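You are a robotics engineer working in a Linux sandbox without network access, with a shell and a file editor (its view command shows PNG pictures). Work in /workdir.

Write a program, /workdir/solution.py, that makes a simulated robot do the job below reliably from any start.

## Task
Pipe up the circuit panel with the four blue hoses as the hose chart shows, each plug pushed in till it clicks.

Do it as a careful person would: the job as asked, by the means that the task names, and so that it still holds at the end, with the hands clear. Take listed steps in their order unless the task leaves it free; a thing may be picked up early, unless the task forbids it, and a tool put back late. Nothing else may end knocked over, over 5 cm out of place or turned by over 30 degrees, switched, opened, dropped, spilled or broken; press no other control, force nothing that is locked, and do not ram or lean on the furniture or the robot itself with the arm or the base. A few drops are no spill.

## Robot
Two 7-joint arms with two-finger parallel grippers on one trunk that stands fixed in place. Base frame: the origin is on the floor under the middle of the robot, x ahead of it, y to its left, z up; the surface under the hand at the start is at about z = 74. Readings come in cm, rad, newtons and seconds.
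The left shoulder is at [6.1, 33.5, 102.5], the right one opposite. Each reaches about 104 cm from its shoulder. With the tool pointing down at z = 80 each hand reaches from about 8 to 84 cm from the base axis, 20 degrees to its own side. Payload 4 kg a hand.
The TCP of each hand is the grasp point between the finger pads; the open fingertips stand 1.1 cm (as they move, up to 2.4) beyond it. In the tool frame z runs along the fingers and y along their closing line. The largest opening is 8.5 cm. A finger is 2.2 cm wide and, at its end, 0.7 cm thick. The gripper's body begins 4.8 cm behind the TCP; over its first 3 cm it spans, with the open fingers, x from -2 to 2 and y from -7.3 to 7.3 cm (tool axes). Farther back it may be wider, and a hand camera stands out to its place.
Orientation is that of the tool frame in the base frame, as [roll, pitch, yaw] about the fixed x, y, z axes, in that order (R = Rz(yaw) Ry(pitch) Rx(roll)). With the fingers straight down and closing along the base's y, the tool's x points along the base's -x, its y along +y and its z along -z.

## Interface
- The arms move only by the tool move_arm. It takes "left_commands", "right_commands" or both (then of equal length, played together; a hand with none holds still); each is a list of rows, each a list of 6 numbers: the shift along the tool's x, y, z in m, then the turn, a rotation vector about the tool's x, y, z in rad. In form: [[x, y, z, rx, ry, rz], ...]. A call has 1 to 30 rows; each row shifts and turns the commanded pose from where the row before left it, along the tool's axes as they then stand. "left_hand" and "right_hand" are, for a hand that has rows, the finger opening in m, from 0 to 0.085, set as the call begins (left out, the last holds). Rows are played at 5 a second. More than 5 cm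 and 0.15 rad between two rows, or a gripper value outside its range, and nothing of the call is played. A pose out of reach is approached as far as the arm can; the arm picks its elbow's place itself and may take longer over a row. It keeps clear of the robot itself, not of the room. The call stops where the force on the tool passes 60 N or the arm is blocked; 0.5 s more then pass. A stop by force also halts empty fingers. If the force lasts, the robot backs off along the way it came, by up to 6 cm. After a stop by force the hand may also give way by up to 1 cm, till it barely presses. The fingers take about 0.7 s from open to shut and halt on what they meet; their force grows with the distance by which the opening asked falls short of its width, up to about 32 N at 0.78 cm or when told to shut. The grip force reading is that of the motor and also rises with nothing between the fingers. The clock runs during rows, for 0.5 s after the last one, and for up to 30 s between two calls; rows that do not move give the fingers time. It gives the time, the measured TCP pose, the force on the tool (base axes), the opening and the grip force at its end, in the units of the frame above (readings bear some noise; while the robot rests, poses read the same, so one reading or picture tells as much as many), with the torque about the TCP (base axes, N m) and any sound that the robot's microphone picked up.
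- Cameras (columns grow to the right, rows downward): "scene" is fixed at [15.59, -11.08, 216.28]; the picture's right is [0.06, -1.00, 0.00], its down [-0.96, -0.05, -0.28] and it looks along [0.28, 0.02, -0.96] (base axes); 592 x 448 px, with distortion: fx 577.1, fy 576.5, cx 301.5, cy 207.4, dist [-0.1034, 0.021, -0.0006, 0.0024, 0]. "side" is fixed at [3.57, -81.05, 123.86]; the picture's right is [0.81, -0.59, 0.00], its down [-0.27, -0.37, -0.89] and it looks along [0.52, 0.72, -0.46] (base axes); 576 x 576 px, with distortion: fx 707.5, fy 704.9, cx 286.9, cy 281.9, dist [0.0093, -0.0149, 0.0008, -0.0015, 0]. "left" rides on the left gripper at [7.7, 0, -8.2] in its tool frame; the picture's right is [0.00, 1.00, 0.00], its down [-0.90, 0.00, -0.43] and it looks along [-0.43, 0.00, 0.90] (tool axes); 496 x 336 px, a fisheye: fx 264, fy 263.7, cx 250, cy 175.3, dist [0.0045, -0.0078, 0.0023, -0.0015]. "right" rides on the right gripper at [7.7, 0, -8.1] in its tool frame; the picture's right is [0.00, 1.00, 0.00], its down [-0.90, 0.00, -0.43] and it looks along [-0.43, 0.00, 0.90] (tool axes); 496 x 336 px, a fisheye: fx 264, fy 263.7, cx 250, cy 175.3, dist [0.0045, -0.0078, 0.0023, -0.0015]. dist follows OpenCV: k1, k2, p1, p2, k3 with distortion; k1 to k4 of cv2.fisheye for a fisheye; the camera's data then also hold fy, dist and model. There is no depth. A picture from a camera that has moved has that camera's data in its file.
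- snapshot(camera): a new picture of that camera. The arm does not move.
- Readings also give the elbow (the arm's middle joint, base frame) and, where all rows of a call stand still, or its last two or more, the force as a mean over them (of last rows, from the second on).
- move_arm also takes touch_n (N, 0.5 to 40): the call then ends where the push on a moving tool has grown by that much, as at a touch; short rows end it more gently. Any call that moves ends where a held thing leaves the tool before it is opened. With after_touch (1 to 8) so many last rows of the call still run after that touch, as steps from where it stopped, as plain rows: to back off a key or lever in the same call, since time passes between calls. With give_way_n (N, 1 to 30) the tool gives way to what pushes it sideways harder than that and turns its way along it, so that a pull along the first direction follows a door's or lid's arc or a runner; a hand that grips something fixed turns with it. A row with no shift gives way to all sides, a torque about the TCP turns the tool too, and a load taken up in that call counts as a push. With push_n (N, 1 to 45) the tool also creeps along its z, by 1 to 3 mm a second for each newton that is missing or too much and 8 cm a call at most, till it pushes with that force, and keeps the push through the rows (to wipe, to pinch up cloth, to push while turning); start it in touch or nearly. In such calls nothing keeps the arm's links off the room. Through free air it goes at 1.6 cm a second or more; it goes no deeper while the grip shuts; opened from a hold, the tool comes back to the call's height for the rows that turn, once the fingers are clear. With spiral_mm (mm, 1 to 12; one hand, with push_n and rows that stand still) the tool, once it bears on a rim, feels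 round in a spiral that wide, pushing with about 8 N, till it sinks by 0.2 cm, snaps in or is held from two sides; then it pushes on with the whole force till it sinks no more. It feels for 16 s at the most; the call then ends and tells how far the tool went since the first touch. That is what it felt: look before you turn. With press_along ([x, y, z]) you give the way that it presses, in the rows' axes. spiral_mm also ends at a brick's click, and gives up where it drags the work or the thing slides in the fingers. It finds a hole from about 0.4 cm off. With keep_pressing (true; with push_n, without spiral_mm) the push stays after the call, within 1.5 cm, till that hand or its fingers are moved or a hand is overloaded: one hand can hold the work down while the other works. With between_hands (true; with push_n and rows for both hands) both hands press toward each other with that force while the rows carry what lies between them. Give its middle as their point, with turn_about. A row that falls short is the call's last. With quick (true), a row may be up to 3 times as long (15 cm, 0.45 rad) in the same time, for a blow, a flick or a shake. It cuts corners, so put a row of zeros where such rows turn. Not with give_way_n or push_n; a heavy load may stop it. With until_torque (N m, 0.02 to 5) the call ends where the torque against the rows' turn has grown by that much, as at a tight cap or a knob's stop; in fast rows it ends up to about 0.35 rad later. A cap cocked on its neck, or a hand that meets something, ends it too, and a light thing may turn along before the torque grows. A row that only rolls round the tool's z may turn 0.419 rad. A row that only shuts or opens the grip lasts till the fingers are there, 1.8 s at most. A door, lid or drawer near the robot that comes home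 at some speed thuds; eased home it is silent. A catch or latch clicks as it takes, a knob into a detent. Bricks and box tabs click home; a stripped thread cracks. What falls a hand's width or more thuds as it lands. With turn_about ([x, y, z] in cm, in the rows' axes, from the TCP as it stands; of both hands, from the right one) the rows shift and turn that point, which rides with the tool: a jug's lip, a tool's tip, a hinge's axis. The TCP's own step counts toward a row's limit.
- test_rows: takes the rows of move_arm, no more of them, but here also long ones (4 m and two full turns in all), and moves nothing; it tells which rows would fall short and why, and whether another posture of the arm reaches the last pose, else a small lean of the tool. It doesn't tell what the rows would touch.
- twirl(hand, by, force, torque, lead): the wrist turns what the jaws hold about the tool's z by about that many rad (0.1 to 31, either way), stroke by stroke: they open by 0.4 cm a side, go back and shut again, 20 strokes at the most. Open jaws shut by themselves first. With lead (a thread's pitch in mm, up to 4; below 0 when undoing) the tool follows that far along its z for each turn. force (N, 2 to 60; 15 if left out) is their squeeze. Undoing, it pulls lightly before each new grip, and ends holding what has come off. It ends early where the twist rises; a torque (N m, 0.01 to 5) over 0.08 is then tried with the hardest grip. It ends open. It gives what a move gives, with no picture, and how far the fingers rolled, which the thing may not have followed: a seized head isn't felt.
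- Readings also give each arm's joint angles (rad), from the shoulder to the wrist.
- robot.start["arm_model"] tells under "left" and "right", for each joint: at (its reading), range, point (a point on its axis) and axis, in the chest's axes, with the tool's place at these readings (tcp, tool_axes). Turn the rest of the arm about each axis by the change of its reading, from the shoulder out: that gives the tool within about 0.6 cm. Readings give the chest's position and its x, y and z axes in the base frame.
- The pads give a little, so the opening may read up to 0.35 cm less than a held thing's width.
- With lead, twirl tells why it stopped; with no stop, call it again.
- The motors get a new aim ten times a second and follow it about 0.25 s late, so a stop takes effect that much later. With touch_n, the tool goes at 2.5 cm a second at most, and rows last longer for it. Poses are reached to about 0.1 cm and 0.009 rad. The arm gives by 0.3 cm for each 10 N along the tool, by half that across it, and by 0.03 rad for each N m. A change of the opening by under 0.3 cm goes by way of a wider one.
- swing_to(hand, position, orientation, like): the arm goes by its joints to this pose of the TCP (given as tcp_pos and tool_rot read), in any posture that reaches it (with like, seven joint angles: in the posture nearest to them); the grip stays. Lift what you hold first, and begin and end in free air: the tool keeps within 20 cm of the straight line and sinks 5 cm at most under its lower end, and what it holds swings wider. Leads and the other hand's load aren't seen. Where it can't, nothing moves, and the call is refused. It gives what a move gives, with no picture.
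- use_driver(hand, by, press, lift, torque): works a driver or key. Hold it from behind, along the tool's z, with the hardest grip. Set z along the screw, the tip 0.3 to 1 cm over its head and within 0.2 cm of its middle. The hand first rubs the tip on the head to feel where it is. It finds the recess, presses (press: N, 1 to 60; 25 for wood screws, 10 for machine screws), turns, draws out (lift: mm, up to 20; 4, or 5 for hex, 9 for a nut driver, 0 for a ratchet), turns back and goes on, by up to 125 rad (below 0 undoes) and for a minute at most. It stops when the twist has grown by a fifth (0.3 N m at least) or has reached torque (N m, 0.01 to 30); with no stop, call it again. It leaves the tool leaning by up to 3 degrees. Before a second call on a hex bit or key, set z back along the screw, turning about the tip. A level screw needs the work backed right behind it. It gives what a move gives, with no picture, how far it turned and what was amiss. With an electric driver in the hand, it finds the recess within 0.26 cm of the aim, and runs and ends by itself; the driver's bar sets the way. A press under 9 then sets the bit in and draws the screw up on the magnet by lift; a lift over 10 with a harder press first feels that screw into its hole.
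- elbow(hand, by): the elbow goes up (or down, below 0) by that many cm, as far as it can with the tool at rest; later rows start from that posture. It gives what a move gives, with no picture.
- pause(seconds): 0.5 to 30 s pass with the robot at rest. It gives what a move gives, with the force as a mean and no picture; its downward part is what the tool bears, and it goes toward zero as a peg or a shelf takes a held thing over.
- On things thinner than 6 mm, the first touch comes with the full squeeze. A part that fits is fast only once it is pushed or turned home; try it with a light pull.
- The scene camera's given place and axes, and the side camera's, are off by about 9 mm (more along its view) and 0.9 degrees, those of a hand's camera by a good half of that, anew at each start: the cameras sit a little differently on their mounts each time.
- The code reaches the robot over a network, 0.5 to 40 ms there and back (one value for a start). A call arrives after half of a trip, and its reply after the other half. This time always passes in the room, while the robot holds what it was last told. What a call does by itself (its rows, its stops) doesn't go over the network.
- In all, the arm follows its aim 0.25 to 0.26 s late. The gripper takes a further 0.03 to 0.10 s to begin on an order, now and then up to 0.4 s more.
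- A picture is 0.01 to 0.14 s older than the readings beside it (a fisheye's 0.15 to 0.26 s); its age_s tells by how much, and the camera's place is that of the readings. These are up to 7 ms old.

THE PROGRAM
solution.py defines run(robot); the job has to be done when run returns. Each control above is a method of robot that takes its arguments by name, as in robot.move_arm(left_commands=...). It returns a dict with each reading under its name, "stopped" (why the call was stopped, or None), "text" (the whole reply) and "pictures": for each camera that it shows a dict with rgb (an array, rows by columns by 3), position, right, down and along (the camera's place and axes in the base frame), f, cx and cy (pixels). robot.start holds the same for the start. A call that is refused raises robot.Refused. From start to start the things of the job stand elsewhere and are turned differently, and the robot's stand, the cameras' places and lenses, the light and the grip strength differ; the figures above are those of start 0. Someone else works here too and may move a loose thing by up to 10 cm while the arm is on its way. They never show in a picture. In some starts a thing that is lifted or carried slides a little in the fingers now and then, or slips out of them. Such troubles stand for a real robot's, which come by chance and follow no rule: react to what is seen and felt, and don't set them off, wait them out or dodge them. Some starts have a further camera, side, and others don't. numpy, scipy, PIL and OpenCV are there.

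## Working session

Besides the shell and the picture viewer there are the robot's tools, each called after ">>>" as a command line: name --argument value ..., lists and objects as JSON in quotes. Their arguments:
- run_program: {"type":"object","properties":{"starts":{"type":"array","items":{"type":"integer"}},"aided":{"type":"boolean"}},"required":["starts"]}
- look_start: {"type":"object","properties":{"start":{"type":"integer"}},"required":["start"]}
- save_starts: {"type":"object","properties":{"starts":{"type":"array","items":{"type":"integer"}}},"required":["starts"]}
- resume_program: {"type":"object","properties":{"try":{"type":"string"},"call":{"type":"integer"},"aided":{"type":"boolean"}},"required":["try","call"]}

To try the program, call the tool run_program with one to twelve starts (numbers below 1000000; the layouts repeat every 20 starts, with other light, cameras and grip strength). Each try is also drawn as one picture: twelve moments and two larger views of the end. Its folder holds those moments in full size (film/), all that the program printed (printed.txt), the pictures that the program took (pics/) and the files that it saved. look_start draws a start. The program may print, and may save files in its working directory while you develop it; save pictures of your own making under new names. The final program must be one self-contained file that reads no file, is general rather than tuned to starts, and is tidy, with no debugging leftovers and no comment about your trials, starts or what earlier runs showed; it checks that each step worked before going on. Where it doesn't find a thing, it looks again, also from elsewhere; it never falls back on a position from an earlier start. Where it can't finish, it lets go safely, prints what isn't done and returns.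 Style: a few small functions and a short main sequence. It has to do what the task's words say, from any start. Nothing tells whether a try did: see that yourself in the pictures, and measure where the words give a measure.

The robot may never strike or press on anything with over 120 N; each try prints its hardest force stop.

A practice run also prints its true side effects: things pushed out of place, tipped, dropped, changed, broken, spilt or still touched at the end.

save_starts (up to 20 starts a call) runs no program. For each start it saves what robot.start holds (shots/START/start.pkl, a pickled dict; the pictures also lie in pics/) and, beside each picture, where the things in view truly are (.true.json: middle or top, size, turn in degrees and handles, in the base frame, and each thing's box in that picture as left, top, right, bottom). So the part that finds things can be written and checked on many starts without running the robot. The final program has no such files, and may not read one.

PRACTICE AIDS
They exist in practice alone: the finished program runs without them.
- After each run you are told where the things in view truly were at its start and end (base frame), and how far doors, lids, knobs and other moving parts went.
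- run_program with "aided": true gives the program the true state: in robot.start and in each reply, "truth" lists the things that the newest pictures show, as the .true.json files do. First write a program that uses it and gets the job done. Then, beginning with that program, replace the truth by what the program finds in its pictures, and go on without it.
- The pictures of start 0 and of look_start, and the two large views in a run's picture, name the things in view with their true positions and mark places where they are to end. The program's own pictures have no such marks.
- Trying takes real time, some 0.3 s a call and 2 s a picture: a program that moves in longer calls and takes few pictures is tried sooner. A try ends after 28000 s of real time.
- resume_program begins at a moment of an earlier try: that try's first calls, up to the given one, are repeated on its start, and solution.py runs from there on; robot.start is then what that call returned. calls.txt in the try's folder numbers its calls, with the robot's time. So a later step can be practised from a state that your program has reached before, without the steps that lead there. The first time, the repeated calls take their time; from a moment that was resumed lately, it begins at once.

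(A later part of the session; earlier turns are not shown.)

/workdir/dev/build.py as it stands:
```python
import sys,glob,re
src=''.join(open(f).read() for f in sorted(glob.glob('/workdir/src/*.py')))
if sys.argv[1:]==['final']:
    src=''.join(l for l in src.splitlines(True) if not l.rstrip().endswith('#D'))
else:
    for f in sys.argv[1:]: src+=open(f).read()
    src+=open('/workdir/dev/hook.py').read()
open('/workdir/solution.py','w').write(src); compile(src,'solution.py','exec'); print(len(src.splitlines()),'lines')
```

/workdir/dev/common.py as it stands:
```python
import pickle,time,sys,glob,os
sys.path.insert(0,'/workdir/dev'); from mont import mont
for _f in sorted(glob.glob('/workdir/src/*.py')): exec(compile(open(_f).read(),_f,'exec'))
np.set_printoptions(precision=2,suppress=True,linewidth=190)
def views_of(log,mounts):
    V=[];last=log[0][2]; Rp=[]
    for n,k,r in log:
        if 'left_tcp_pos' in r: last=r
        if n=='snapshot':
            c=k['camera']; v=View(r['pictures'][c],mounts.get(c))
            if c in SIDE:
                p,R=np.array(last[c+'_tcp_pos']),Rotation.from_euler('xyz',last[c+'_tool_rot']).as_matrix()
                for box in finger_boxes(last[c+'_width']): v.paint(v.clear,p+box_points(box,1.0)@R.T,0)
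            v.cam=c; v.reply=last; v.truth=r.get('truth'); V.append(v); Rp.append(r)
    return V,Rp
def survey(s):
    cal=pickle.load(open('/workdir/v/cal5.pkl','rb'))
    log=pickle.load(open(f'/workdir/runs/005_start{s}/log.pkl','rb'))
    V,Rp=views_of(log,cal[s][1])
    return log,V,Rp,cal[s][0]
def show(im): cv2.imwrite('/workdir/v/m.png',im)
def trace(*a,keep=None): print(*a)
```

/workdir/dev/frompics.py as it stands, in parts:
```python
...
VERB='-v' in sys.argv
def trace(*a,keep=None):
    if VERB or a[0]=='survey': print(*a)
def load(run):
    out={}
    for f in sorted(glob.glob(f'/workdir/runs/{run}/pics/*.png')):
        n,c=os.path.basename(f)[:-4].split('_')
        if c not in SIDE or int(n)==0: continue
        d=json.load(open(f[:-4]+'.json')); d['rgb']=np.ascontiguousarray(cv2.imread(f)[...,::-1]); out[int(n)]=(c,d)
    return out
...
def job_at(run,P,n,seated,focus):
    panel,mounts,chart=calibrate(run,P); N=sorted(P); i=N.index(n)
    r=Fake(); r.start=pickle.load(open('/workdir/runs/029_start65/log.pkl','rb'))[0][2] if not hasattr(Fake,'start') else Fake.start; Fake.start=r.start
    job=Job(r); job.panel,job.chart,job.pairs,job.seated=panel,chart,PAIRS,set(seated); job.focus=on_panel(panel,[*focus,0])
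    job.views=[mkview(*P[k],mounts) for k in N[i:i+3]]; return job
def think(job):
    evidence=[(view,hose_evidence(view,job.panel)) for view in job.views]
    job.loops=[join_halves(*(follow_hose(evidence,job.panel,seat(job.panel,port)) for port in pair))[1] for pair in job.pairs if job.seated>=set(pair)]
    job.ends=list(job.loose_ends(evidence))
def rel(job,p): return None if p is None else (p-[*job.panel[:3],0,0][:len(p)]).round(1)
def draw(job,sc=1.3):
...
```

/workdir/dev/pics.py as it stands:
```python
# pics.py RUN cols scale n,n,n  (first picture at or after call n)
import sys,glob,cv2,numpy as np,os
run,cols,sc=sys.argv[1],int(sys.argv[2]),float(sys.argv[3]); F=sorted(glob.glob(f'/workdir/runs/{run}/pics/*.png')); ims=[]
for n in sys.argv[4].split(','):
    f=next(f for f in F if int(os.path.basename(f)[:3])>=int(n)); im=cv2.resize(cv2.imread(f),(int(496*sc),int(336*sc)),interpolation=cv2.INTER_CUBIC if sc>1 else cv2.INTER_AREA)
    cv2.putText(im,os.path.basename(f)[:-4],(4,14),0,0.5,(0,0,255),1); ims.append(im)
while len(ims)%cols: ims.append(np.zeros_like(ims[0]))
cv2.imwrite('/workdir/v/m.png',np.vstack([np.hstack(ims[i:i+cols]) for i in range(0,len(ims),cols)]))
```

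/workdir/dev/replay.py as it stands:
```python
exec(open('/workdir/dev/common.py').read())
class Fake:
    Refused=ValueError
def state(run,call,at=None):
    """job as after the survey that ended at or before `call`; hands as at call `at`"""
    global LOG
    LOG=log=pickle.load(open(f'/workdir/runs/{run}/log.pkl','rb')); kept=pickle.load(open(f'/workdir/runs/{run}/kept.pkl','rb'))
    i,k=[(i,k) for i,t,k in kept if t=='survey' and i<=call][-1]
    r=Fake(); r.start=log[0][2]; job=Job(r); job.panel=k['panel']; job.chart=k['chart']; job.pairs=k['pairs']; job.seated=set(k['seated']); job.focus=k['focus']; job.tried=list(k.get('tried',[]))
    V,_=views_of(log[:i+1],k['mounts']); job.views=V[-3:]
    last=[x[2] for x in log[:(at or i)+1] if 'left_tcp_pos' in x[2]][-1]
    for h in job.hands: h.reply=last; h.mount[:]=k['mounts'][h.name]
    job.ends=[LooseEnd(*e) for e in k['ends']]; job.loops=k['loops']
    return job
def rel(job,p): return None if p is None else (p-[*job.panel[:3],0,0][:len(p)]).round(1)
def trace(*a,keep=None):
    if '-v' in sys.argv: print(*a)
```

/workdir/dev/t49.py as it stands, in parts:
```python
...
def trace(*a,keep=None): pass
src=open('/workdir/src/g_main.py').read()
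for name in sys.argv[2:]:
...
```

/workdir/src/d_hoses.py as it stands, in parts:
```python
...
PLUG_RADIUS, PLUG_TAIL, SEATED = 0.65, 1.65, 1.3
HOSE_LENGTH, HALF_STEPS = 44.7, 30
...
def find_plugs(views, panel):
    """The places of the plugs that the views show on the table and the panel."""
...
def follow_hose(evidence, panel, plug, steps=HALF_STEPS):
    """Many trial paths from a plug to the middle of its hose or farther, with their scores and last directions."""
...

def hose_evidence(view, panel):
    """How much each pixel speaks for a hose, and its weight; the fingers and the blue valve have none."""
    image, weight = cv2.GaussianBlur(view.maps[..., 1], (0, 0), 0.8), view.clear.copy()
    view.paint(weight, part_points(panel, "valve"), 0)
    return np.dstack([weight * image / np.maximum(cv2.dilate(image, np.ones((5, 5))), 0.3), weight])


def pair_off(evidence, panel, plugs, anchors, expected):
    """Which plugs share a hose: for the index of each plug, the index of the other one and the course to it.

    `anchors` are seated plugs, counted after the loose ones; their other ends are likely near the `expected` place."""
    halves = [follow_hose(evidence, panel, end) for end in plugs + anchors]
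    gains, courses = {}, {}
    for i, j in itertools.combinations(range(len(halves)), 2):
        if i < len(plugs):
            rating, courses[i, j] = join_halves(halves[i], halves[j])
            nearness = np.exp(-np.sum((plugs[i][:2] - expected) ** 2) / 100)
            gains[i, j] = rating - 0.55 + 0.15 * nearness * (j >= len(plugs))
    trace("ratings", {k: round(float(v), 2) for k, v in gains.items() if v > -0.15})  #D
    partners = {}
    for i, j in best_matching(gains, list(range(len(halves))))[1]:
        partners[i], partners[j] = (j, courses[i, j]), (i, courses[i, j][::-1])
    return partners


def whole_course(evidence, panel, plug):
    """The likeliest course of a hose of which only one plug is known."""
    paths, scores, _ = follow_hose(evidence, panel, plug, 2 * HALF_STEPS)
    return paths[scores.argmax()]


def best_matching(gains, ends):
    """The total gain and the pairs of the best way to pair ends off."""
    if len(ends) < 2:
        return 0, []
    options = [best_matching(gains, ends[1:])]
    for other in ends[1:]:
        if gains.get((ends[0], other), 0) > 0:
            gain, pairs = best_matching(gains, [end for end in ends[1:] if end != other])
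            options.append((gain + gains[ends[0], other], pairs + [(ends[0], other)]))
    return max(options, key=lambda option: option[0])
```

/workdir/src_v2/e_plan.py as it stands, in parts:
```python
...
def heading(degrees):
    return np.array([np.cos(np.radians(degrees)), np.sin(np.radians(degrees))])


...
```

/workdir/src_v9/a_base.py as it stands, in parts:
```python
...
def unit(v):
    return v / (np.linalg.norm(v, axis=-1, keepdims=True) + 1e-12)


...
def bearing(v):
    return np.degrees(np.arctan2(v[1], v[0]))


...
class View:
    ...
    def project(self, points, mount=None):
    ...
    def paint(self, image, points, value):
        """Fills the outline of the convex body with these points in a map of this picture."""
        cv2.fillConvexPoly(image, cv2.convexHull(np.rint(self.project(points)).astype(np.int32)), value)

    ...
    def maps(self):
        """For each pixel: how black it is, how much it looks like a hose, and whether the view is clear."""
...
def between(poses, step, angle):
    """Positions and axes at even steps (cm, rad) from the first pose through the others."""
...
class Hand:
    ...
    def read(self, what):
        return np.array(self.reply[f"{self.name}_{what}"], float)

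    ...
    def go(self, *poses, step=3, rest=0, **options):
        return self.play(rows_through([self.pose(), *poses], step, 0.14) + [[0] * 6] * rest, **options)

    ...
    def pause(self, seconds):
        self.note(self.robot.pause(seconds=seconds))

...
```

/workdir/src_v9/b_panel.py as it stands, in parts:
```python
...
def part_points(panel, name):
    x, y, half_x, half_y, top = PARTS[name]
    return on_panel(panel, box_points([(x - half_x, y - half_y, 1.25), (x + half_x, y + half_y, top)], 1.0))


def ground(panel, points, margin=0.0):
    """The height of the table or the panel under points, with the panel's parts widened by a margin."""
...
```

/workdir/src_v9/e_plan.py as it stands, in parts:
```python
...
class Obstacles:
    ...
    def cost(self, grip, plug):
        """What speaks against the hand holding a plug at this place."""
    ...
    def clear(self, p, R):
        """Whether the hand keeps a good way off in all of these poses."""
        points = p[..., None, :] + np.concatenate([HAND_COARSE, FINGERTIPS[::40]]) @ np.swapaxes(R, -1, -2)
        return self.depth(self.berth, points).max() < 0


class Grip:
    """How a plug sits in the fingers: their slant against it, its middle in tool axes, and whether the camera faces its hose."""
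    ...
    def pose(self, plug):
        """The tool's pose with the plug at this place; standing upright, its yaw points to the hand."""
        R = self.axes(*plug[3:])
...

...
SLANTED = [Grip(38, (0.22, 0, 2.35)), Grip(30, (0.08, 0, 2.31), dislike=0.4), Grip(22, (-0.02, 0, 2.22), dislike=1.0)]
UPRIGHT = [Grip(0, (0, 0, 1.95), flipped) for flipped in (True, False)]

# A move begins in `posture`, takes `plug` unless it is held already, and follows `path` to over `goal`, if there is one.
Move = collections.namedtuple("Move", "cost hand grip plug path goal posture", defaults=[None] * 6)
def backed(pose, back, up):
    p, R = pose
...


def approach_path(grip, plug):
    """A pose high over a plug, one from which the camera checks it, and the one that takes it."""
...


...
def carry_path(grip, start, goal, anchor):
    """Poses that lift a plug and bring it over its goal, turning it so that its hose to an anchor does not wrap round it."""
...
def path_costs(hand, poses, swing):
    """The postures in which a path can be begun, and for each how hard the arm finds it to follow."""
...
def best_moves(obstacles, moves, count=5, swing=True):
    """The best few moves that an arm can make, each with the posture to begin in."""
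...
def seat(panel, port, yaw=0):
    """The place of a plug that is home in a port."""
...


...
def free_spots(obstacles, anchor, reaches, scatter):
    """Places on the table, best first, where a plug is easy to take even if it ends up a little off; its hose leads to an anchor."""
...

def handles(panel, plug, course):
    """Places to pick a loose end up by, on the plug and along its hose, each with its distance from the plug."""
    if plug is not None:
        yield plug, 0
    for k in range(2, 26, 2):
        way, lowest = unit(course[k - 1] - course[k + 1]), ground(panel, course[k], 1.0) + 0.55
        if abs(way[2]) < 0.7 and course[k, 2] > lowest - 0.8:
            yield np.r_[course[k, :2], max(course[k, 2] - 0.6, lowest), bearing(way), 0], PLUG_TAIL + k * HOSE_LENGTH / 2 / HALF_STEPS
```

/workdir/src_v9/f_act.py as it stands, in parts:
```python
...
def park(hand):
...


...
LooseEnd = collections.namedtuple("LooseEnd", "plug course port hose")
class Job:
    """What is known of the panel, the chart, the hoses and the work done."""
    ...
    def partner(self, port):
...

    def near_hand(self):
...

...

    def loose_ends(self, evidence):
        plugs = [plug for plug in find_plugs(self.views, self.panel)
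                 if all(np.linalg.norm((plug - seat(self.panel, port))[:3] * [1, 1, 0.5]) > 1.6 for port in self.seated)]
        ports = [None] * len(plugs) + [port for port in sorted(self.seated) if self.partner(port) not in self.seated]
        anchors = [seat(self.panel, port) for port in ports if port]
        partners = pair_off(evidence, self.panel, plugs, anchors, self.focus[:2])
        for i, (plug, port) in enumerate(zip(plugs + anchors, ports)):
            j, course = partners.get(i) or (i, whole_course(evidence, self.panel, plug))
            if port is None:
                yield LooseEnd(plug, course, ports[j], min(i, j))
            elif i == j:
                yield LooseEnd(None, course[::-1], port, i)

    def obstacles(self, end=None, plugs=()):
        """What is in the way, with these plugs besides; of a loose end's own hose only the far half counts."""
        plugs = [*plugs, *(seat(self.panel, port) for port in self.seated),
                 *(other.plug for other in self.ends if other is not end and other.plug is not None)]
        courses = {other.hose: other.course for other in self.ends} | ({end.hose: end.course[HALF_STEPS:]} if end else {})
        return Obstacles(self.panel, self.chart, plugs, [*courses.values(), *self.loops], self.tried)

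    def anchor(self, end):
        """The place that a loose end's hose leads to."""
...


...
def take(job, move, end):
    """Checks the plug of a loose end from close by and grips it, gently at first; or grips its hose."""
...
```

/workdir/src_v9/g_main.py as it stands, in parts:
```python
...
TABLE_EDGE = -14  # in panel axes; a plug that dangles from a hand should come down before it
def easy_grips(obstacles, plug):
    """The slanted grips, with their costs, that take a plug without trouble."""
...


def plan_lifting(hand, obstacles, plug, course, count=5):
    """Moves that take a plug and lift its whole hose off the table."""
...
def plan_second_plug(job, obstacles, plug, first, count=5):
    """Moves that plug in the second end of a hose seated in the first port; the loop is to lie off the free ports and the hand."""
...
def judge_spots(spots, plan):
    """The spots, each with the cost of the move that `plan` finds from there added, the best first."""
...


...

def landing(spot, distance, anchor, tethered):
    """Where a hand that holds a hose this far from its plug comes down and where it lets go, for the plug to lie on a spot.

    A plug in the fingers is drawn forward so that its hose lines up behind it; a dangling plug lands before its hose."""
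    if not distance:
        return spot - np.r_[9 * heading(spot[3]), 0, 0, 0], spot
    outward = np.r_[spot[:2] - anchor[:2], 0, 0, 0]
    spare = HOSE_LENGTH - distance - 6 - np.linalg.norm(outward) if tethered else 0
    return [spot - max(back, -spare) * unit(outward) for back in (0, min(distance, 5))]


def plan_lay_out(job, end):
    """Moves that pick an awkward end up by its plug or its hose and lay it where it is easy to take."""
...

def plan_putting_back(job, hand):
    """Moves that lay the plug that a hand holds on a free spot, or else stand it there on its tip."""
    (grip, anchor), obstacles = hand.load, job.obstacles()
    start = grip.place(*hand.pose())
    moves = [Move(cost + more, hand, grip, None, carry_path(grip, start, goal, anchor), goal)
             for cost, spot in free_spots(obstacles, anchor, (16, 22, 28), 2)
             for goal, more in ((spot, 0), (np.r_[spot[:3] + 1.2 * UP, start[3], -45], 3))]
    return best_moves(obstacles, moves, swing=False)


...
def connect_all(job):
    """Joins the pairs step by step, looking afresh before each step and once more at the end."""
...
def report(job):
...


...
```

View /workdir/v/m.png

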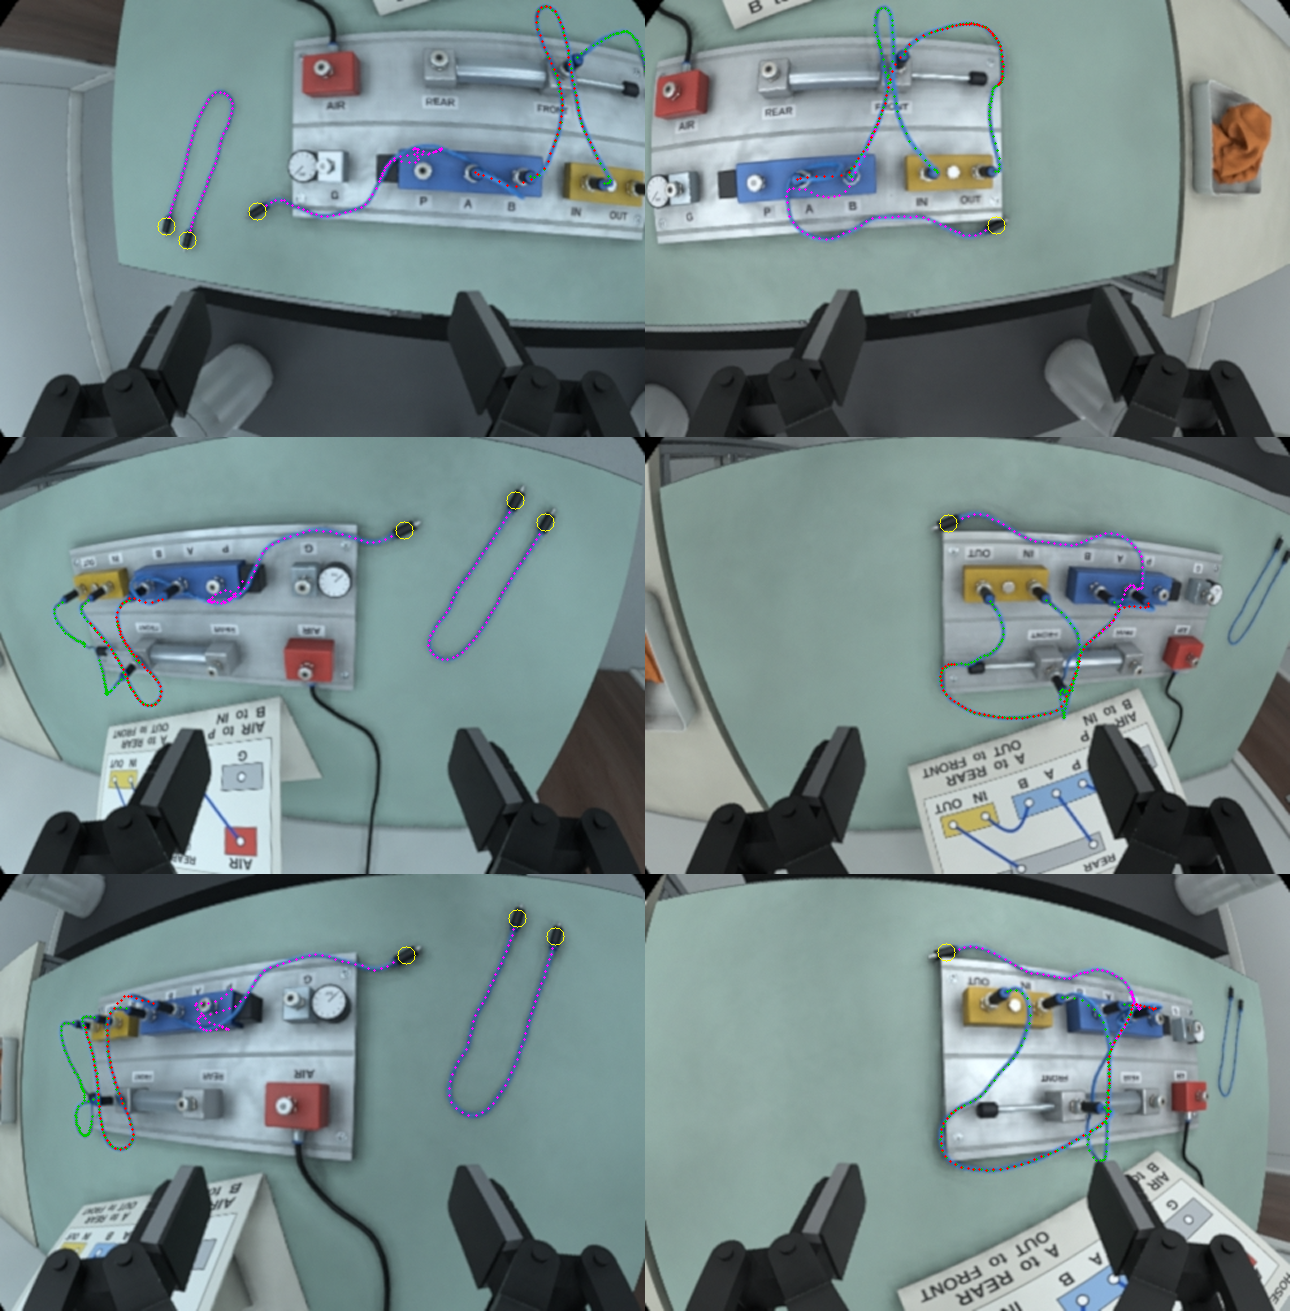

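```bash
cd /workdir; python - <<'E'
p='src/d_hoses.py'; s=open(p).read()
old=s[s.index("def hose_evidence"):s.index("def pair_off")]
new='''def hose_evidence(view, panel, known=()):
    """How much each pixel speaks for a hose other than the known ones, and its weight; the fingers and the blue valve have none."""
    image, weight = cv2.GaussianBlur(view.maps[..., 1], (0, 0), 0.8), view.clear.copy()
    view.paint(weight, part_points(panel, "valve"), 0)
    image /= np.maximum(cv2.dilate(image, np.ones((5, 5))), 0.3)
    cv2.polylines(image, [np.rint(view.project(course)).astype(np.int32) for course in known], False, 0, 5)
    return np.dstack([weight * image, weight])


'''
s=s.replace(old,new)
old=s[s.index("def whole_course"):s.index("def best_matching")]
new='''def whole_course(evidence, panel, plug):
    """The likeliest course of a hose of which only one plug is known."""
    paths, scores, _ = follow_hose(evidence, panel, plug, 2 * HALF_STEPS)
    return paths[scores.argmax()]


def pair_leftovers(evidence, panel, plugs, anchors):
    """As `pair_off`, for plugs (by index) whose hoses are not seen from end to end; one left single is its own partner.

    A loose plug belongs to a seated one if its hose leads close to it."""
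    partners = {i: (i, whole_course(evidence, panel, plug)) for i, plug in (plugs | anchors).items()}
    gaps = [(np.linalg.norm((partners[i][1][HALF_STEPS:] - anchors[j][:3]) * [1, 1, 0.5], axis=1).min(), i, j)
            for i in plugs for j in anchors]
    trace("gaps", [(round(float(g), 1), i, j) for g, i, j in gaps]) if gaps else None  #D
    for gap, i, j in sorted(gaps):
        if gap < 7 and (partners[i][0], partners[j][0]) == (i, j):
            partners[i], partners[j] = (j, partners[i][1]), (i, partners[i][1][::-1])
    return partners


'''
s=s.replace(old,new); open(p,'w').write(s)
p='src/f_act.py'; s=open(p).read()
old=s[s.index("    def loose_ends(self"):s.index("    def obstacles(self")]
new='''    def loose_ends(self, evidence):
        plugs = [plug for plug in find_plugs(self.views, self.panel)
                 if all(np.linalg.norm((plug - seat(self.panel, port))[:3] * [1, 1, 0.5]) > 1.6 for port in self.seated)]
        ports = [None] * len(plugs) + [port for port in sorted(self.seated) if self.partner(port) not in self.seated]
        anchors = [seat(self.panel, port) for port in ports if port]
        partners = pair_off(evidence, self.panel, plugs, anchors, self.focus[:2])
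        known = self.loops + [course for _, course in partners.values()]
        left_over = [{i: plug for i, plug in enumerate(group, first) if i not in partners}
                     for group, first in ((plugs, 0), (anchors, len(plugs)))]
        partners |= pair_leftovers([(view, hose_evidence(view, self.panel, known)) for view in self.views], self.panel, *left_over)
        for i, (plug, port) in enumerate(zip(plugs + anchors, ports)):
            j, course = partners[i]
            if port is None:
                yield LooseEnd(plug, course, ports[j], min(i, j))
            elif i == j:
                yield LooseEnd(None, course[::-1], port, i)

'''
s=s.replace(old,new); open(p,'w').write(s)
E
cat > dev/t64.py <<'E'
exec(open('/workdir/dev/frompics.py').read())
run='032_start85'; P=load(run); VERB=True; ims=[]
for n,focus in ((207,(-8,24)),(216,(-8,24)),(241,(-8,-24)),(249,(-8,-24)),(272,(0,0)),(281,(0,-10)),(288,(0,0)),(296,(0,0)),(316,(0,0)),(332,(0,0)),(340,(0,0))):
    job=job_at(run,P,n,{'A','B','IN','OUT','FRONT'},focus); think(job)
    print(n,[(None if e.plug is None else rel(job,e.plug)[:2].tolist(),e.port) for e in job.ends]); 
    if n in(207,241): ims+=draw(job)
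cv2.imwrite('v/m.png',np.hstack([np.vstack(ims[:3]),np.vstack(ims[3:])]))
E
python dev/t64.py
```

```text
ratings {(0, 1): 0.32, (0, 2): -0.12, (1, 2): -0.13, (2, 3): -0.06}
gaps [(4.2, 2, 3)]
207 [([-10.7, 38.8], None), ([-8.7, 43.2], None), ([-5.7, 26.1], 'A')]
ratings {(0, 1): 0.16}
216 [([-5.6, 26.1], 'A')]
ratings {(0, 1): -0.06}
gaps [(1.0, 0, 1)]
241 [([-6.8, -22.6], 'A')]
ratings {(0, 1): -0.08}
gaps [(1.0, 0, 1)]
249 [([-6.8, -22.6], 'A')]
ratings {(0, 1): 0.31, (0, 2): -0.13, (1, 2): -0.09}
gaps [(2.2, 2, 3)]
272 [([-10.6, 38.9], None), ([-8.7, 43.3], None), ([-6.9, -22.5], 'A')]
ratings {(0, 1): 0.03}
281 [([-6.8, -22.7], 'A')]
ratings {(0, 1): 0.0}
288 [([-6.8, -22.6], 'A')]
ratings {(0, 1): -0.05}
gaps [(1.0, 0, 1)]
296 [([-6.8, -22.6], 'A')]
ratings {(0, 1): 0.31, (0, 2): -0.13, (1, 2): -0.09}
gaps [(2.5, 2, 3)]
316 [([-10.7, 38.9], None), ([-8.7, 43.3], None), ([-6.9, -22.5], 'A')]
ratings {(0, 1): -0.12}
gaps [(2.7, 0, 2), (34.1, 1, 2)]
332 [([-6.9, -22.7], 'A'), ([-10.6, 38.8], None)]
ratings {(0, 1): -0.08}
gaps [(1.1, 0, 1)]
340 [([-6.8, -22.6], 'A')]
```

```bash
cd /workdir; cat > dev/t65.py <<'E'
exec(open('/workdir/dev/frompics.py').read())
run='032_start85'; P=load(run)
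for n,focus in ((207,(-8,24)),(241,(-8,-24)),(296,(0,0))):
    job=job_at(run,P,n,{'A','B','IN','OUT','FRONT'},focus); think(job); e=[e for e in job.ends if e.port][0]
    m=plan_second_plug(job,job.obstacles(e),e.plug,e.port); print(n,rel(job,e.plug),'easy',easy_grips(job.obstacles(e),e.plug),[(x.hand.name,round(float(x.cost),1)) for x in m])
    m=plan_lay_out(job,e); print('   lay out',[(x.hand.name,round(float(x.cost),1),rel(job,x.plug)[:3].tolist(),rel(job,x.goal)[[0,1,3]].tolist()) for x in m[:3]])
E
cat > dev/t66.py <<'E'
exec(open('/workdir/dev/replay.py').read())
def trace(*a,keep=None):
    if a[0]=='gaps': print('    gaps',a[1])
for d in sorted(glob.glob('/workdir/runs/'+sys.argv[1])):
    run=os.path.basename(d); kept=pickle.load(open(d+'/kept.pkl','rb'))
    calls=[i for i,t,k in kept if t=='survey' and any(e[0] is None for e in k['ends'])]
    for i in calls[:int(sys.argv[2])]:
        job=state(run,i); old=job.ends
        print(run,i,'old',[(None if e.plug is None else rel(job,e.plug)[:2].round().tolist(),e.port) for e in old])
        ev=[(v,hose_evidence(v,job.panel)) for v in job.views]; new=list(job.loose_ends(ev))
        print('    new',[(rel(job,e.course[0])[:2].round().tolist(),e.plug is not None,e.port) for e in new if e.port],'old tip',[rel(job,e.course[0])[:2].round().tolist() for e in old if e.port],flush=True)
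E
(python dev/t65.py > v/a.txt 2>&1 & (python dev/t66.py '02[79]_*' 3; python dev/t66.py '019_*' 2) > v/b.txt 2>&1; wait); cat v/a.txt v/b.txt
```

```text
207 [ -5.7  26.1   0.7 120.    0. ] easy [] []
   lay out [('left', 4.6, [-5.7, 26.1, 0.7], [-7.0, -28.1, 296.0]), ('left', 7.2, [-5.7, 26.1, 0.7], [1.0, 29.0, 48.0]), ('left', 7.2, [-5.7, 26.1, 0.7], [1.0, 29.0, 48.0])]
241 [ -6.8 -22.6   0.7 290.6   0. ] easy [] []
   lay out []
296 [ -6.8 -22.6   0.7 290.2   0. ] easy [] []
   lay out []
019_start76 96 old [([-1.0, -40.0], None), ([1.0, -44.0], None), ([-10.0, 26.0], None), ([0.0, 34.0], None), ([-10.0, 31.0], None), (None, 'B')]
    gaps [(45.1, 3, 5)]
    new [([-3.0, -11.0], False, 'B')] old tip [[-3.0, -11.0]]
019_start76 454 old [(None, 'B')]
    new [([-17.0, -7.0], False, 'B')] old tip [[3.0, 16.0]]
```

```bash
cd /workdir; cat > dev/t67.py <<'E'
exec(open('/workdir/dev/frompics.py').read())
run='032_start85'; P=load(run)
job=job_at(run,P,241,{'A','B','IN','OUT','FRONT'},(-8,-24)); think(job); e=[e for e in job.ends if e.port][0]
ob=job.obstacles(e); wp=job.obstacles(e,[e.plug]); anchor=job.anchor(e)
print(np.c_[e.course[:30:2]-job.panel[:3]].round(1).tolist())
for h,d in handles(job.panel,e.plug,e.course): print(rel(job,h),round(d,1),[round(float((wp if d else ob).cost(g,h)),1) for g in UPRIGHT])
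spots=free_spots(ob,anchor,(22,26,29),2); print(len(spots))
for c,s in judge_spots(spots[:12],lambda spot: plan_second_plug(job,ob,spot,e.port,1)): print(round(c,1),rel(job,s))
for h,d in handles(job.panel,e.plug,e.course):
  for g in UPRIGHT:
    if (wp if d else ob).cost(g,h)<np.inf:
        a=approach_path(g,h); print(round(d,1),'clear',ob.clear(*between(a[:2],4,.25)),[ (hand.name,round(float(min([c for _,c in path_costs(hand,a,True)]+[99])),1)) for hand in job.hands])
E
python dev/t67.py
```

```text
[[-7.4, -21.0, 0.7], [-7.9, -19.6, 0.7], [-7.8, -18.1, 0.7], [-7.1, -16.9, 1.1], [-6.4, -15.7, 1.5], [-5.7, -14.3, 1.4], [-5.1, -12.9, 1.4], [-5.0, -11.5, 1.5], [-4.8, -10.0, 1.8], [-4.8, -8.6, 2.0], [-4.9, -7.1, 1.9], [-5.5, -5.7, 1.8], [-6.1, -4.4, 1.8], [-6.6, -3.0, 1.8], [-6.7, -1.7, 2.3]]
[ -6.8 -22.6   0.7 290.6   0. ] 0 [inf, inf]
[ -7.9 -19.6   0.5 -82.9   0. ] 3.1 [inf, inf]
[  -7.8  -18.1    0.5 -109.3    0. ] 4.6 [inf, inf]
[  -7.1  -16.9    0.5 -115.9    0. ] 6.1 [inf, inf]
[  -6.4  -15.7    1.8 -119.1    0. ] 7.6 [inf, inf]
[  -5.7  -14.3    1.8 -116.2    0. ] 9.1 [inf, inf]
[  -5.1  -12.9    1.8 -107.2    0. ] 10.6 [inf, inf]
[ -5.  -11.5   1.8 -92.4   0. ] 12.1 [inf, inf]
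[ -4.8 -10.    1.8 -92.4   0. ] 13.6 [inf, inf]
[ -4.8  -8.6   1.8 -92.1   0. ] 15.1 [inf, inf]
[ -4.9  -7.1   1.8 -75.6   0. ] 16.6 [inf, inf]
[ -5.5  -5.7   1.8 -62.1   0. ] 18.0 [inf, inf]
[ -6.1  -4.4   1.8 -71.1   0. ] 19.5 [inf, inf]
32
1.8 [ -9.7  24.1   0.7 112.    0. ]
3.1 [ -7.   28.1   0.7 104.    0. ]
3.5 [ -7.  -28.1   0.7 296.    0. ]
3.7 [-11.   19.1   0.7 120.    0. ]
3.7 [ -3.   28.8   0.7 136.    0. ]
4.0 [ -6.3  25.2   0.7 144.    0. ]
5.3 [-10.9 -26.9   0.7 248.    0. ]
5.5 [ 4.5 25.6  0.7 80.   0. ]
5.9 [ 1.  29.   0.7 48.   0. ]
6.3 [-11.  -19.1   0.7 280.    0. ]
8.2 [ -9.7 -24.1   0.7 288.    0. ]
13.0 [ 9.  27.6  0.7 32.   0. ]
```

```bash
cd /workdir; python - <<'E'
p='src/e_plan.py'; s=open(p).read()
old=s[s.index("def handles("):]
print(old)
p='src/g_main.py'; s=open(p).read()
print(s[s.index("def landing("):s.index("def plan_putting_back")])
E
```

```text
def handles(panel, plug, course):
    """Places to pick a loose end up by, on the plug and along its hose, each with its distance from the plug."""
    if plug is not None:
        yield plug, 0
    for k in range(2, 26, 2):
        way, lowest = unit(course[k - 1] - course[k + 1]), ground(panel, course[k], 1.0) + 0.55
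        if abs(way[2]) < 0.7 and course[k, 2] > lowest - 0.8:
            yield np.r_[course[k, :2], max(course[k, 2] - 0.6, lowest), bearing(way), 0], PLUG_TAIL + k * HOSE_LENGTH / 2 / HALF_STEPS

def landing(spot, distance, anchor, tethered):
    """Where a hand that holds a hose this far from its plug comes down and where it lets go, for the plug to lie on a spot.

    A plug in the fingers is drawn forward so that its hose lines up behind it; a dangling plug lands before its hose."""
    if not distance:
        return spot - np.r_[9 * heading(spot[3]), 0, 0, 0], spot
    outward = np.r_[spot[:2] - anchor[:2], 0, 0, 0]
    spare = HOSE_LENGTH - distance - 6 - np.linalg.norm(outward) if tethered else 0
    return [spot - max(back, -spare) * unit(outward) for back in (0, min(distance, 5))]


def plan_lay_out(job, end):
    """Moves that pick an awkward end up by its plug or its hose and lay it where it is easy to take."""
    obstacles, anchor = job.obstacles(end), job.anchor(end)
    if end.port:
        spots = judge_spots(free_spots(obstacles, anchor, (22, 26, 29), 2)[:12],
                            lambda spot: plan_second_plug(job, obstacles, spot, end.port, 1))
    else:
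        spots = judge_spots(free_spots(obstacles, anchor, (12, 18, 24), 2)[:24:3],
                            lambda spot: plan_lifting(job.near_hand(), obstacles, spot, end.course, 1))
    moves, with_plug = [], job.obstacles(end, [] if end.plug is None else [end.plug])
    for (handle, distance), grip in itertools.product(handles(job.panel, end.plug, end.course), UPRIGHT):
        take_cost = with_plug.cost(grip, handle) + 0.2 * distance + 1 if distance else obstacles.cost(grip, handle)
        for cost, spot in spots if take_cost < np.inf else []:
            over, goal = landing(spot, distance, anchor, end.port is not None)
            path = carry_path(grip, handle, over, anchor) + [backed(grip.pose(over), 0, 4 + min(distance, 8))]
            overhang = max(job.panel[0] + TABLE_EDGE + distance - spot[0], 0)
            moves += [Move(take_cost + cost + obstacles.cost(grip, goal) + overhang / 2, hand, grip, handle, path, goal)
                      for hand in job.hands]
    return best_moves(obstacles, moves)
```

```bash
cd /workdir; python - <<'E'
p='src/e_plan.py'; s=open(p).read()
s=s.replace('''UPRIGHT = [Grip(0, (0, 0, 1.95), flipped) for flipped in (True, False)]
''','''UPRIGHT = [Grip(0, (0, 0, 1.95), flipped) for flipped in (True, False)]
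OFF_CENTRE = [Grip(0, (0, aside, 1.95), flipped, dislike=1.0) for aside in (-0.65, 0.65) for flipped in (True, False)]
''')
old=s[s.index("def handles("):]
new='''def hose_handles(obstacles, course):
    """Ways to pick a loose end up by its hose: cost, grip, place and distance from the plug."""
    for k in range(2, 26, 2):
        way, lowest = unit(course[k - 1] - course[k + 1]), ground(obstacles.panel, course[k], 1.0) + 0.55
        if abs(way[2]) < 0.7 and course[k, 2] > lowest - 0.8:
            place = np.r_[course[k, :2], max(course[k, 2] - 0.6, lowest), bearing(way), 0]
            distance = PLUG_TAIL + k * HOSE_LENGTH / 2 / HALF_STEPS
            ways = [(obstacles.cost(grip, place) + 0.2 * distance + 1, grip, place, distance) for grip in UPRIGHT + OFF_CENTRE]
            yield from sorted(ways, key=lambda way: way[0])[:2]
'''
s=s.replace(old,new); open(p,'w').write(s)
p='src/g_main.py'; s=open(p).read()
old=s[s.index("def landing("):s.index("def plan_putting_back")]
new='''def landings(spot, distance, anchor, tethered):
    """Ways to lay a plug on a spot, its hose held at this distance from it: cost, where the hand comes down, where it lets go.

    A plug in the fingers is best drawn forward, so that its hose lines up behind it; a dangling one lands before its hose."""
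    if not distance:
        return [(1 - run_up / 9, spot - np.r_[run_up * heading(spot[3]), 0, 0, 0], spot) for run_up in (9, 4, 0)]
    outward = np.r_[spot[:2] - anchor[:2], 0, 0, 0]
    spare = HOSE_LENGTH - distance - 6 - np.linalg.norm(outward) if tethered else 0
    return [(0, *(spot - max(back, -spare) * unit(outward) for back in (0, min(distance, 5))))]


def lay_out_spots(job, obstacles, end):
    """Spots for a loose end's plug, with their costs, from which the work can go on."""
    if end.port:
        return judge_spots(free_spots(obstacles, job.anchor(end), (22, 26, 29), 2)[:12],
                           lambda spot: plan_second_plug(job, obstacles, spot, end.port, 1))
    return judge_spots(free_spots(obstacles, job.anchor(end), (12, 18, 24), 2)[:24:3],
                       lambda spot: plan_lifting(job.near_hand(), obstacles, spot, end.course, 1))


def plan_lay_out(job, end):
    """Moves that pick an awkward end up by its plug or its hose and lay it where it is easy to take."""
    obstacles, anchor, plugs = job.obstacles(end), job.anchor(end), [] if end.plug is None else [end.plug]
    handles = [(obstacles.cost(grip, plug), grip, plug, 0) for plug in plugs for grip in UPRIGHT]
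    handles += hose_handles(job.obstacles(end, plugs), end.course)
    moves = []
    for (take_cost, grip, handle, distance), (cost, spot) in itertools.product(handles, lay_out_spots(job, obstacles, end)):
        overhang = max(job.panel[0] + TABLE_EDGE + distance - spot[0], 0)
        for more, over, goal in landings(spot, distance, anchor, end.port is not None) if take_cost < np.inf else []:
            path = carry_path(grip, handle, over, anchor) + [backed(grip.pose(over), 0, 4 + min(distance, 8))]
            total = take_cost + cost + more + obstacles.cost(grip, goal) + overhang / 2
            moves += [Move(total, hand, grip, handle, path, goal) for hand in job.hands]
    return best_moves(obstacles, moves)


'''
s=s.replace(old,new); open(p,'w').write(s)
E
python dev/t65.py
```

```text
207 [ -5.7  26.1   0.7 120.    0. ] easy [] []
   lay out [('left', 4.6, [-5.7, 26.1, 0.7], [-7.0, -28.1, 296.0]), ('left', 5.1, [-5.7, 26.1, 0.7], [-7.0, -28.1, 296.0]), ('left', 5.4, [-5.7, 26.1, 0.7], [-3.0, 28.8, 136.0])]
241 [ -6.8 -22.6   0.7 290.6   0. ] easy [] []
   lay out [('left', 11.2, [-6.4, -15.7, 1.8], [-5.8, 23.3, 104.0]), ('left', 11.2, [-6.4, -15.7, 1.8], [-5.8, 23.3, 104.0]), ('left', 11.2, [-6.4, -15.7, 1.8], [-2.5, 23.9, 136.0])]
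296 [ -6.8 -22.6   0.7 290.2   0. ] easy [] []
   lay out [('left', 11.5, [-5.7, -14.3, 1.8], [-2.5, 23.9, 136.0]), ('left', 11.5, [-5.7, -14.3, 1.8], [-5.8, 23.3, 104.0]), ('left', 11.5, [-5.7, -14.3, 1.8], [-5.8, 23.3, 104.0])]
```

```bash
cd /workdir; sed -n 192,200p runs/032_start85/calls.txt; cat > dev/x_85.py <<'E'

def run(robot):
    import pickle
    panel,mounts,chart=pickle.load(open('/workdir/runs/032_start85/cal.pkl','rb'))
    job=Job(robot); job.panel,job.chart,job.pairs=panel,chart,[('AIR','P'),('REAR','A'),('B','IN'),('FRONT','OUT')]
    job.seated={'A','B','IN','OUT','FRONT'}
    for h in job.hands: h.mount[:]=mounts[h.name]
    def heights():
        r=robot.snapshot(camera='scene'); T=r.get('truth')
        trace('heights',sorted([round(x,2) for x in t['middle']] for t in T if 'plug' in t['name'] and t['middle'][2]>79))
    survey=job.survey
    def s2():
        survey()
        try: heights()
        except Exception as e: trace('ERR',e,str(robot.snapshot(camera='scene').get('truth'))[:600])
    job.survey=s2
    connect_all(job)
    for h in job.hands: park(h)
    heights()
    for _ in range(10): robot.pause(seconds=30)
    heights()
    report(job)
E
python dev/build.py dev/x_85.py; python -c "
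import json; print(str(json.load(open('/workdir/shots/1/pics/'+[f for f in __import__('os').listdir('/workdir/shots/1/pics') if 'scene.true' in f][0])))[:600])"
```

```text
192 569.5 s move_arm
193 595.8 s move_arm
194 603.5 s move_arm
195 604.8 s move_arm
196 606.0 s move_arm
197 608.3 s move_arm
198 617.0 s swing_to
199 617.8 s move_arm
200 625.6 s swing_to
1421 lines
{'time_s': 0.0, 'things': [{'name': 'air hose', 'centre': [54.1, 24.1, 74.4], 'corners': [[43.8, 28.2, 74.7], [60.6, 17.3, 74.2], [62.6, 20.2, 74.2], [46.4, 32.4, 74.7]], 'top_z': 74.7, 'box': [354, 261, 438, 339]}, {'name': 'hose plug', 'centre': [44.8, 33.5, 74.7], 'size': [1.3, 1.3, 3.6], 'yaw': -124.0, 'tilt': 89, 'foot_top_z': [74.0, 75.3], 'box': [436, 265, 449, 279]}, {'name': 'hose plug', 'centre': [42.0, 29.2, 74.7], 'size': [1.3, 1.3, 3.6], 'yaw': -119.0, 'tilt': 89, 'foot_top_z': [73.9, 75.4], 'box': [419, 248, 432, 262]}, {'name': 'air hose', 'centre': [45.7, 28.4, 74.7], 'corners'
```

```bash
cd /workdir; python - <<'E'
p='dev/x_85.py'; s=open(p).read()
s=s.replace("T=r.get('truth')","T=r.get('truth'); T=T['things'] if isinstance(T,dict) else T")
s=s.replace("sorted([round(x,2) for x in t['middle']] for t in T if 'plug' in t['name'] and t['middle'][2]>79)","sorted((*t['centre'],t.get('tilt')) for t in T if 'plug' in t['name'] and t['centre'][2]>79)")
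open(p,'w').write(s)
E
python dev/build.py dev/x_85.py
```

```text
1421 lines
```

>>> resume_program --try "032_start85" --call 197 --aided true

```text
start 85: the program ran to its end; ended at 1365 s after 156 calls; force stops 0; side effects: none; picture: runs/033_start85/film.png
truly, at the start (base frame, cm): air hose middle [39.0, 39.3, 74.3]; hose plug middle [28.1, 46.7, 74.6], turned -114.0 degrees; hose plug middle [26.2, 42.3, 74.6], turned -114.0 degrees; air hose middle [32.4, 27.5, 74.3]; hose plug middle [24.1, 19.8, 74.6], turned -62.0 degrees; hose plug middle [26.4, 15.5, 74.6], turned -62.0 degrees; air hose middle [53.6, -24.8, 74.3]; hose plug middle [40.6, -26.4, 74.6], turned -72.0 degrees; hose plug middle [42.0, -30.9, 74.6], turned -72.0 degrees; air hose middle [45.1, -36.0, 74.3]; hose plug middle [32.1, -34.3, 74.6], turned -87.0 degrees; hose plug middle [32.4, -39.1, 74.6], turned -87.0 degrees; hose chart middle [71.6, -3.8, 87.3], turned -72.0 degrees; light switch rocker middle [88.5, 42.0, 114.3], turned to 7.0 degrees (shut -7.0, open 7.0)
truly, at the end (base frame, cm): air hose middle [42.4, 15.5, 82.0]; hose plug middle [37.1, 8.2, 81.0], turned 157.0 degrees; hose plug middle [47.8, 18.5, 81.4], turned -30.0 degrees; air hose middle [41.4, 3.5, 82.4]; hose plug middle [37.1, 3.2, 81.0], turned 156.0 degrees; hose plug middle [48.1, 6.5, 82.0], turned -98.0 degrees; air hose middle [45.0, -5.3, 83.1]; hose plug middle [37.1, -9.7, 80.4], turned -140.0 degrees; hose plug middle [37.1, -1.8, 81.0], turned -117.0 degrees; air hose middle [47.9, -15.1, 81.1]; hose plug middle [48.1, -6.5, 82.0], turned -136.0 degrees; hose plug middle [37.1, -15.8, 80.4], turned 24.0 degrees; orange t-shirt middle [45.2, -75.9, 78.0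]
truly, parts that move: light switch rocker turns from -7 (shut) to 7 (open) degrees: 7 at the start, 7 to 7 on the way, 7 at the end
AIR to P is done.
REAR to A is done.
B to IN is done.
FRONT to OUT is done.
sim 1365 real 1384 cpu 62
```

```bash
cd /workdir; grep -v "ratings\|laying\| check \| width \| down " runs/033_start85/trace.txt | cut -c1-260
```

```text
#7 t=623 r=682 survey left 5 [-9, 43, 157, 0]0 [-11, 39, 157, 0]0 ?[-8, -19]A
#8 t=623 r=685 heights [(37.1, -15.8, 80.4, 1), (37.1, -9.7, 80.4, 2), (37.1, -1.8, 81.0, 0), (37.1, 3.2, 81.0, 1), (48.1, -6.5, 82.0, 2)]
#16 t=654 r=709 gaps [(1.2, 0, 1)]
#16 t=654 r=709 survey right 5 [-7, -23, 292, 0]A
#17 t=654 r=713 heights [(37.1, -15.8, 80.4, 1), (37.1, -9.7, 80.4, 2), (37.1, -1.8, 81.0, 0), (37.1, 3.2, 81.0, 1), (48.1, -6.5, 82.0, 2)]
#20 t=685 r=737 lay out left 9.65 [  -8.06  -18.15    0.55 -113.59    0.  ] [ -5.9   23.65   0.65 104.     0.  ] False
#37 t=750 r=830 gaps [(2.1, 1, 3)]
#37 t=750 r=830 survey left 5 [-11, 39, 157, 0]0 [-7, 28, 127, 0]A [-9, 43, 157, 0]0
#38 t=750 r=834 heights [(37.1, -15.8, 80.4, 1), (37.1, -9.7, 80.4, 2), (37.1, -1.8, 81.0, 0), (37.1, 3.2, 81.0, 0), (48.1, -6.5, 82.0, 2)]
#40 t=773 r=856 lay out left 7.7 [ -4.69  23.72   0.55 105.53   0.  ] [ -2.55  24.24   0.65 136.     0.  ] False
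#56 t=823 r=933 survey left 5 [-11, 39, 156, 0]0 [-6, 27, 141, 0]A [-9, 43, 157, 0]0
#57 t=823 r=935 heights [(37.1, -15.8, 80.4, 1), (37.1, -9.7, 80.4, 2), (37.1, -1.8, 81.0, 0), (37.1, 3.2, 81.0, 0), (48.1, -6.5, 82.0, 2)]
#59 t=835 r=941 second left 0.89 60.0 30 [ 0.24  0.14 -0.01  1.94  0.11  1.3   0.39]
#68 t=850 r=964 held 0.1 -0.81 0.89 1.19
#71 t=856 r=974 pushed [ 0.1   0.14 -0.12] ['heard: snap'] 3.9
#83 t=892 r=1007 survey left 6 [-11, 39, 156, 0]0 [-9, 43, 156, 0]0
#84 t=892 r=1010 heights [(37.1, -15.8, 80.4, 1), (37.1, -9.7, 80.4, 2), (37.1, -1.8, 81.0, 0), (37.1, 3.2, 81.0, 0), (48.1, -6.5, 82.0, 2), (48.1, 6.5, 82.0, 1)]
#86 t=898 r=1011 lift 6.09 [-10.67  38.84   0.65 155.94   0.  ] 38
#95 t=927 r=1057 lay AIR [ 7.75 43.16  0.65 96.    0.  ] 5.13 240.0 top 240 [ 0.11  0.    0.12  1.17  0.33  1.76 -0.94]
#99 t=938 r=1075 held 0.11 -1.33 0.9 1.3
#102 t=945 r=1088 pushed [-0.05 -0.26 -0.06] ['heard: snap'] 4.7
#114 t=978 r=1125 survey left 7 [6, 47, 112, 0]AIR
#115 t=978 r=1128 heights [(37.1, -15.8, 80.4, 1), (37.1, -9.7, 80.4, 2), (37.1, -1.8, 81.0, 0), (37.1, 3.2, 81.0, 0), (47.8, 18.5, 81.4, 2), (48.1, -6.5, 82.0, 2), (48.1, 6.5, 82.0, 1)]
#117 t=988 r=1132 second left 2.38 90.0 38 [-1.    0.68 -1.33  1.68  0.85  1.54  0.71]
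#126 t=1002 r=1155 held 0.02 -1.02 0.84 1.19
#129 t=1008 r=1167 pushed [-0.02  0.06 -0.12] ['heard: snap'] 4.3
#141 t=1049 r=1203 survey left 8
#142 t=1049 r=1207 heights [(37.1, -15.8, 80.4, 1), (37.1, -9.7, 80.4, 2), (37.1, -1.8, 81.0, 0), (37.1, 3.2, 81.0, 0), (37.1, 8.2, 81.0, 3), (47.8, 18.5, 81.4, 2), (48.1, -6.5, 82.0, 2), (48.1, 6.5, 82.0, 1)]
#145 t=1060 r=1213 heights [(37.1, -15.8, 80.4, 1), (37.1, -9.7, 80.4, 2), (37.1, -1.8, 81.0, 0), (37.1, 3.2, 81.0, 0), (37.1, 8.2, 81.0, 3), (47.8, 18.5, 81.4, 2), (48.1, -6.5, 82.0, 2), (48.1, 6.5, 82.0, 1)]
#156 t=1365 r=1384 heights [(37.1, -15.8, 80.4, 1), (37.1, -9.7, 80.4, 2), (37.1, -1.8, 81.0, 0), (37.1, 3.2, 81.0, 0), (37.1, 8.2, 81.0, 3), (47.8, 18.5, 81.4, 2), (48.1, -6.5, 82.0, 2), (48.1, 6.5, 82.0, 1)]
```

```bash
cd /workdir; cat > dev/pat.py <<'E'
import sys,glob,os
run=sys.argv[1]
L=[l.split() for l in open(f'/workdir/runs/{run}/calls.txt')]
N=[os.path.basename(f)[:3]+os.path.basename(f)[4].upper() for f in sorted(glob.glob(f'/workdir/runs/{run}/pics/*.png')) if not os.path.basename(f).startswith('000')]
ab={'swing_to':'S','move_arm':'m','snapshot':'o','test_rows':'t','pause':'P'}; s=''; k=0; last=''
for l in L:
    if not l[0].isdigit(): continue
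    a=ab.get(l[3],'?')
    if a=='o': 
        if not s.endswith('oS'): s+=f'<{l[0]}={N[k]} {float(l[1]):.0f}s>'
        k+=1
    s+=a
print(s.replace('SoSo\n','').replace('oSoSo','V\n'))
E
python dev/pat.py 032_start89
```

```text
SS<3=004L 10s>V
SoSoSS<14=019R 41s>V
SV
mS<27=036R 86s>V
Stm<35=046R 110s>ommmmmStPmm<46=061R 158s>otmmmmmmmmS<57=074R 188s>V
Stm<65=084R 210s>ommmmmm<72=092R 224s>otmmmmmmmmS<83=105R 260s>V
Stm<91=114R 285s>ommmmmStPmm<102=126R 326s>otmmmmmmmmS<113=139R 359s>V
Stm<121=148R 381s>ommmmmm<128=156R 395s>otmmmmmmmSmS<140=169L 430s>V
Stm<148=178L 452s>ommmmmStPmm<159=190L 485s>otmmmmmmmmS<170=202L 519s>V
mS<177=210L 543s>V
StmmmmmmmmmmS<195=229L 609s>V
mS<202=237L 633s>V
StmmmmmmmmmSmS<221=258R 715s>V
SmS<229=266L 747s>V
StmmmmmmmmmmS<247=286L 821s>V
mS<254=294L 850s>V
StmmmmmmmmmmmS<273=314L 928s>V
SmS<281=323R 963s>V
SStm<290=333L 1001s>ommmmmmmmmSmS<303=347R 1064s>V
Stm<311=355R 1095s>ommmmmm<318=362R 1108s>otmmmmmmmSmS<330=375L 1150s>V
mS<337=383L 1176s>V
StmmmmmmmmmmS<355=402L 1250s>V
mS<362=409L 1276s>V
StmmmmmmmmmmS<380=428L 1340s>V
mS<387=435L 1362s>V
Stm<395=443L 1386s>ommmmmStPmm<406=455L 1427s>otmmmmmmmmS<417=466L 1459s>V
Stm<425=475L 1479s>ommmmmm<432=482L 1493s>otmmmmmmmmS<443=493L 1526s>V
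Stm<451=502L 1557s>ommmmmmmmmSmS<464=515R 1618s>V
Stm<472=524R 1641s>ommmmmm<479=531R 1655s>otmmmmmmmSmS<491=543L 1694s>V
SS
```

```bash
cd /workdir; python dev/pics.py 032_start89 3 0.9 169,202,229,258,266,286,314,347,375,402,428,543
```

```text
(no output)
```

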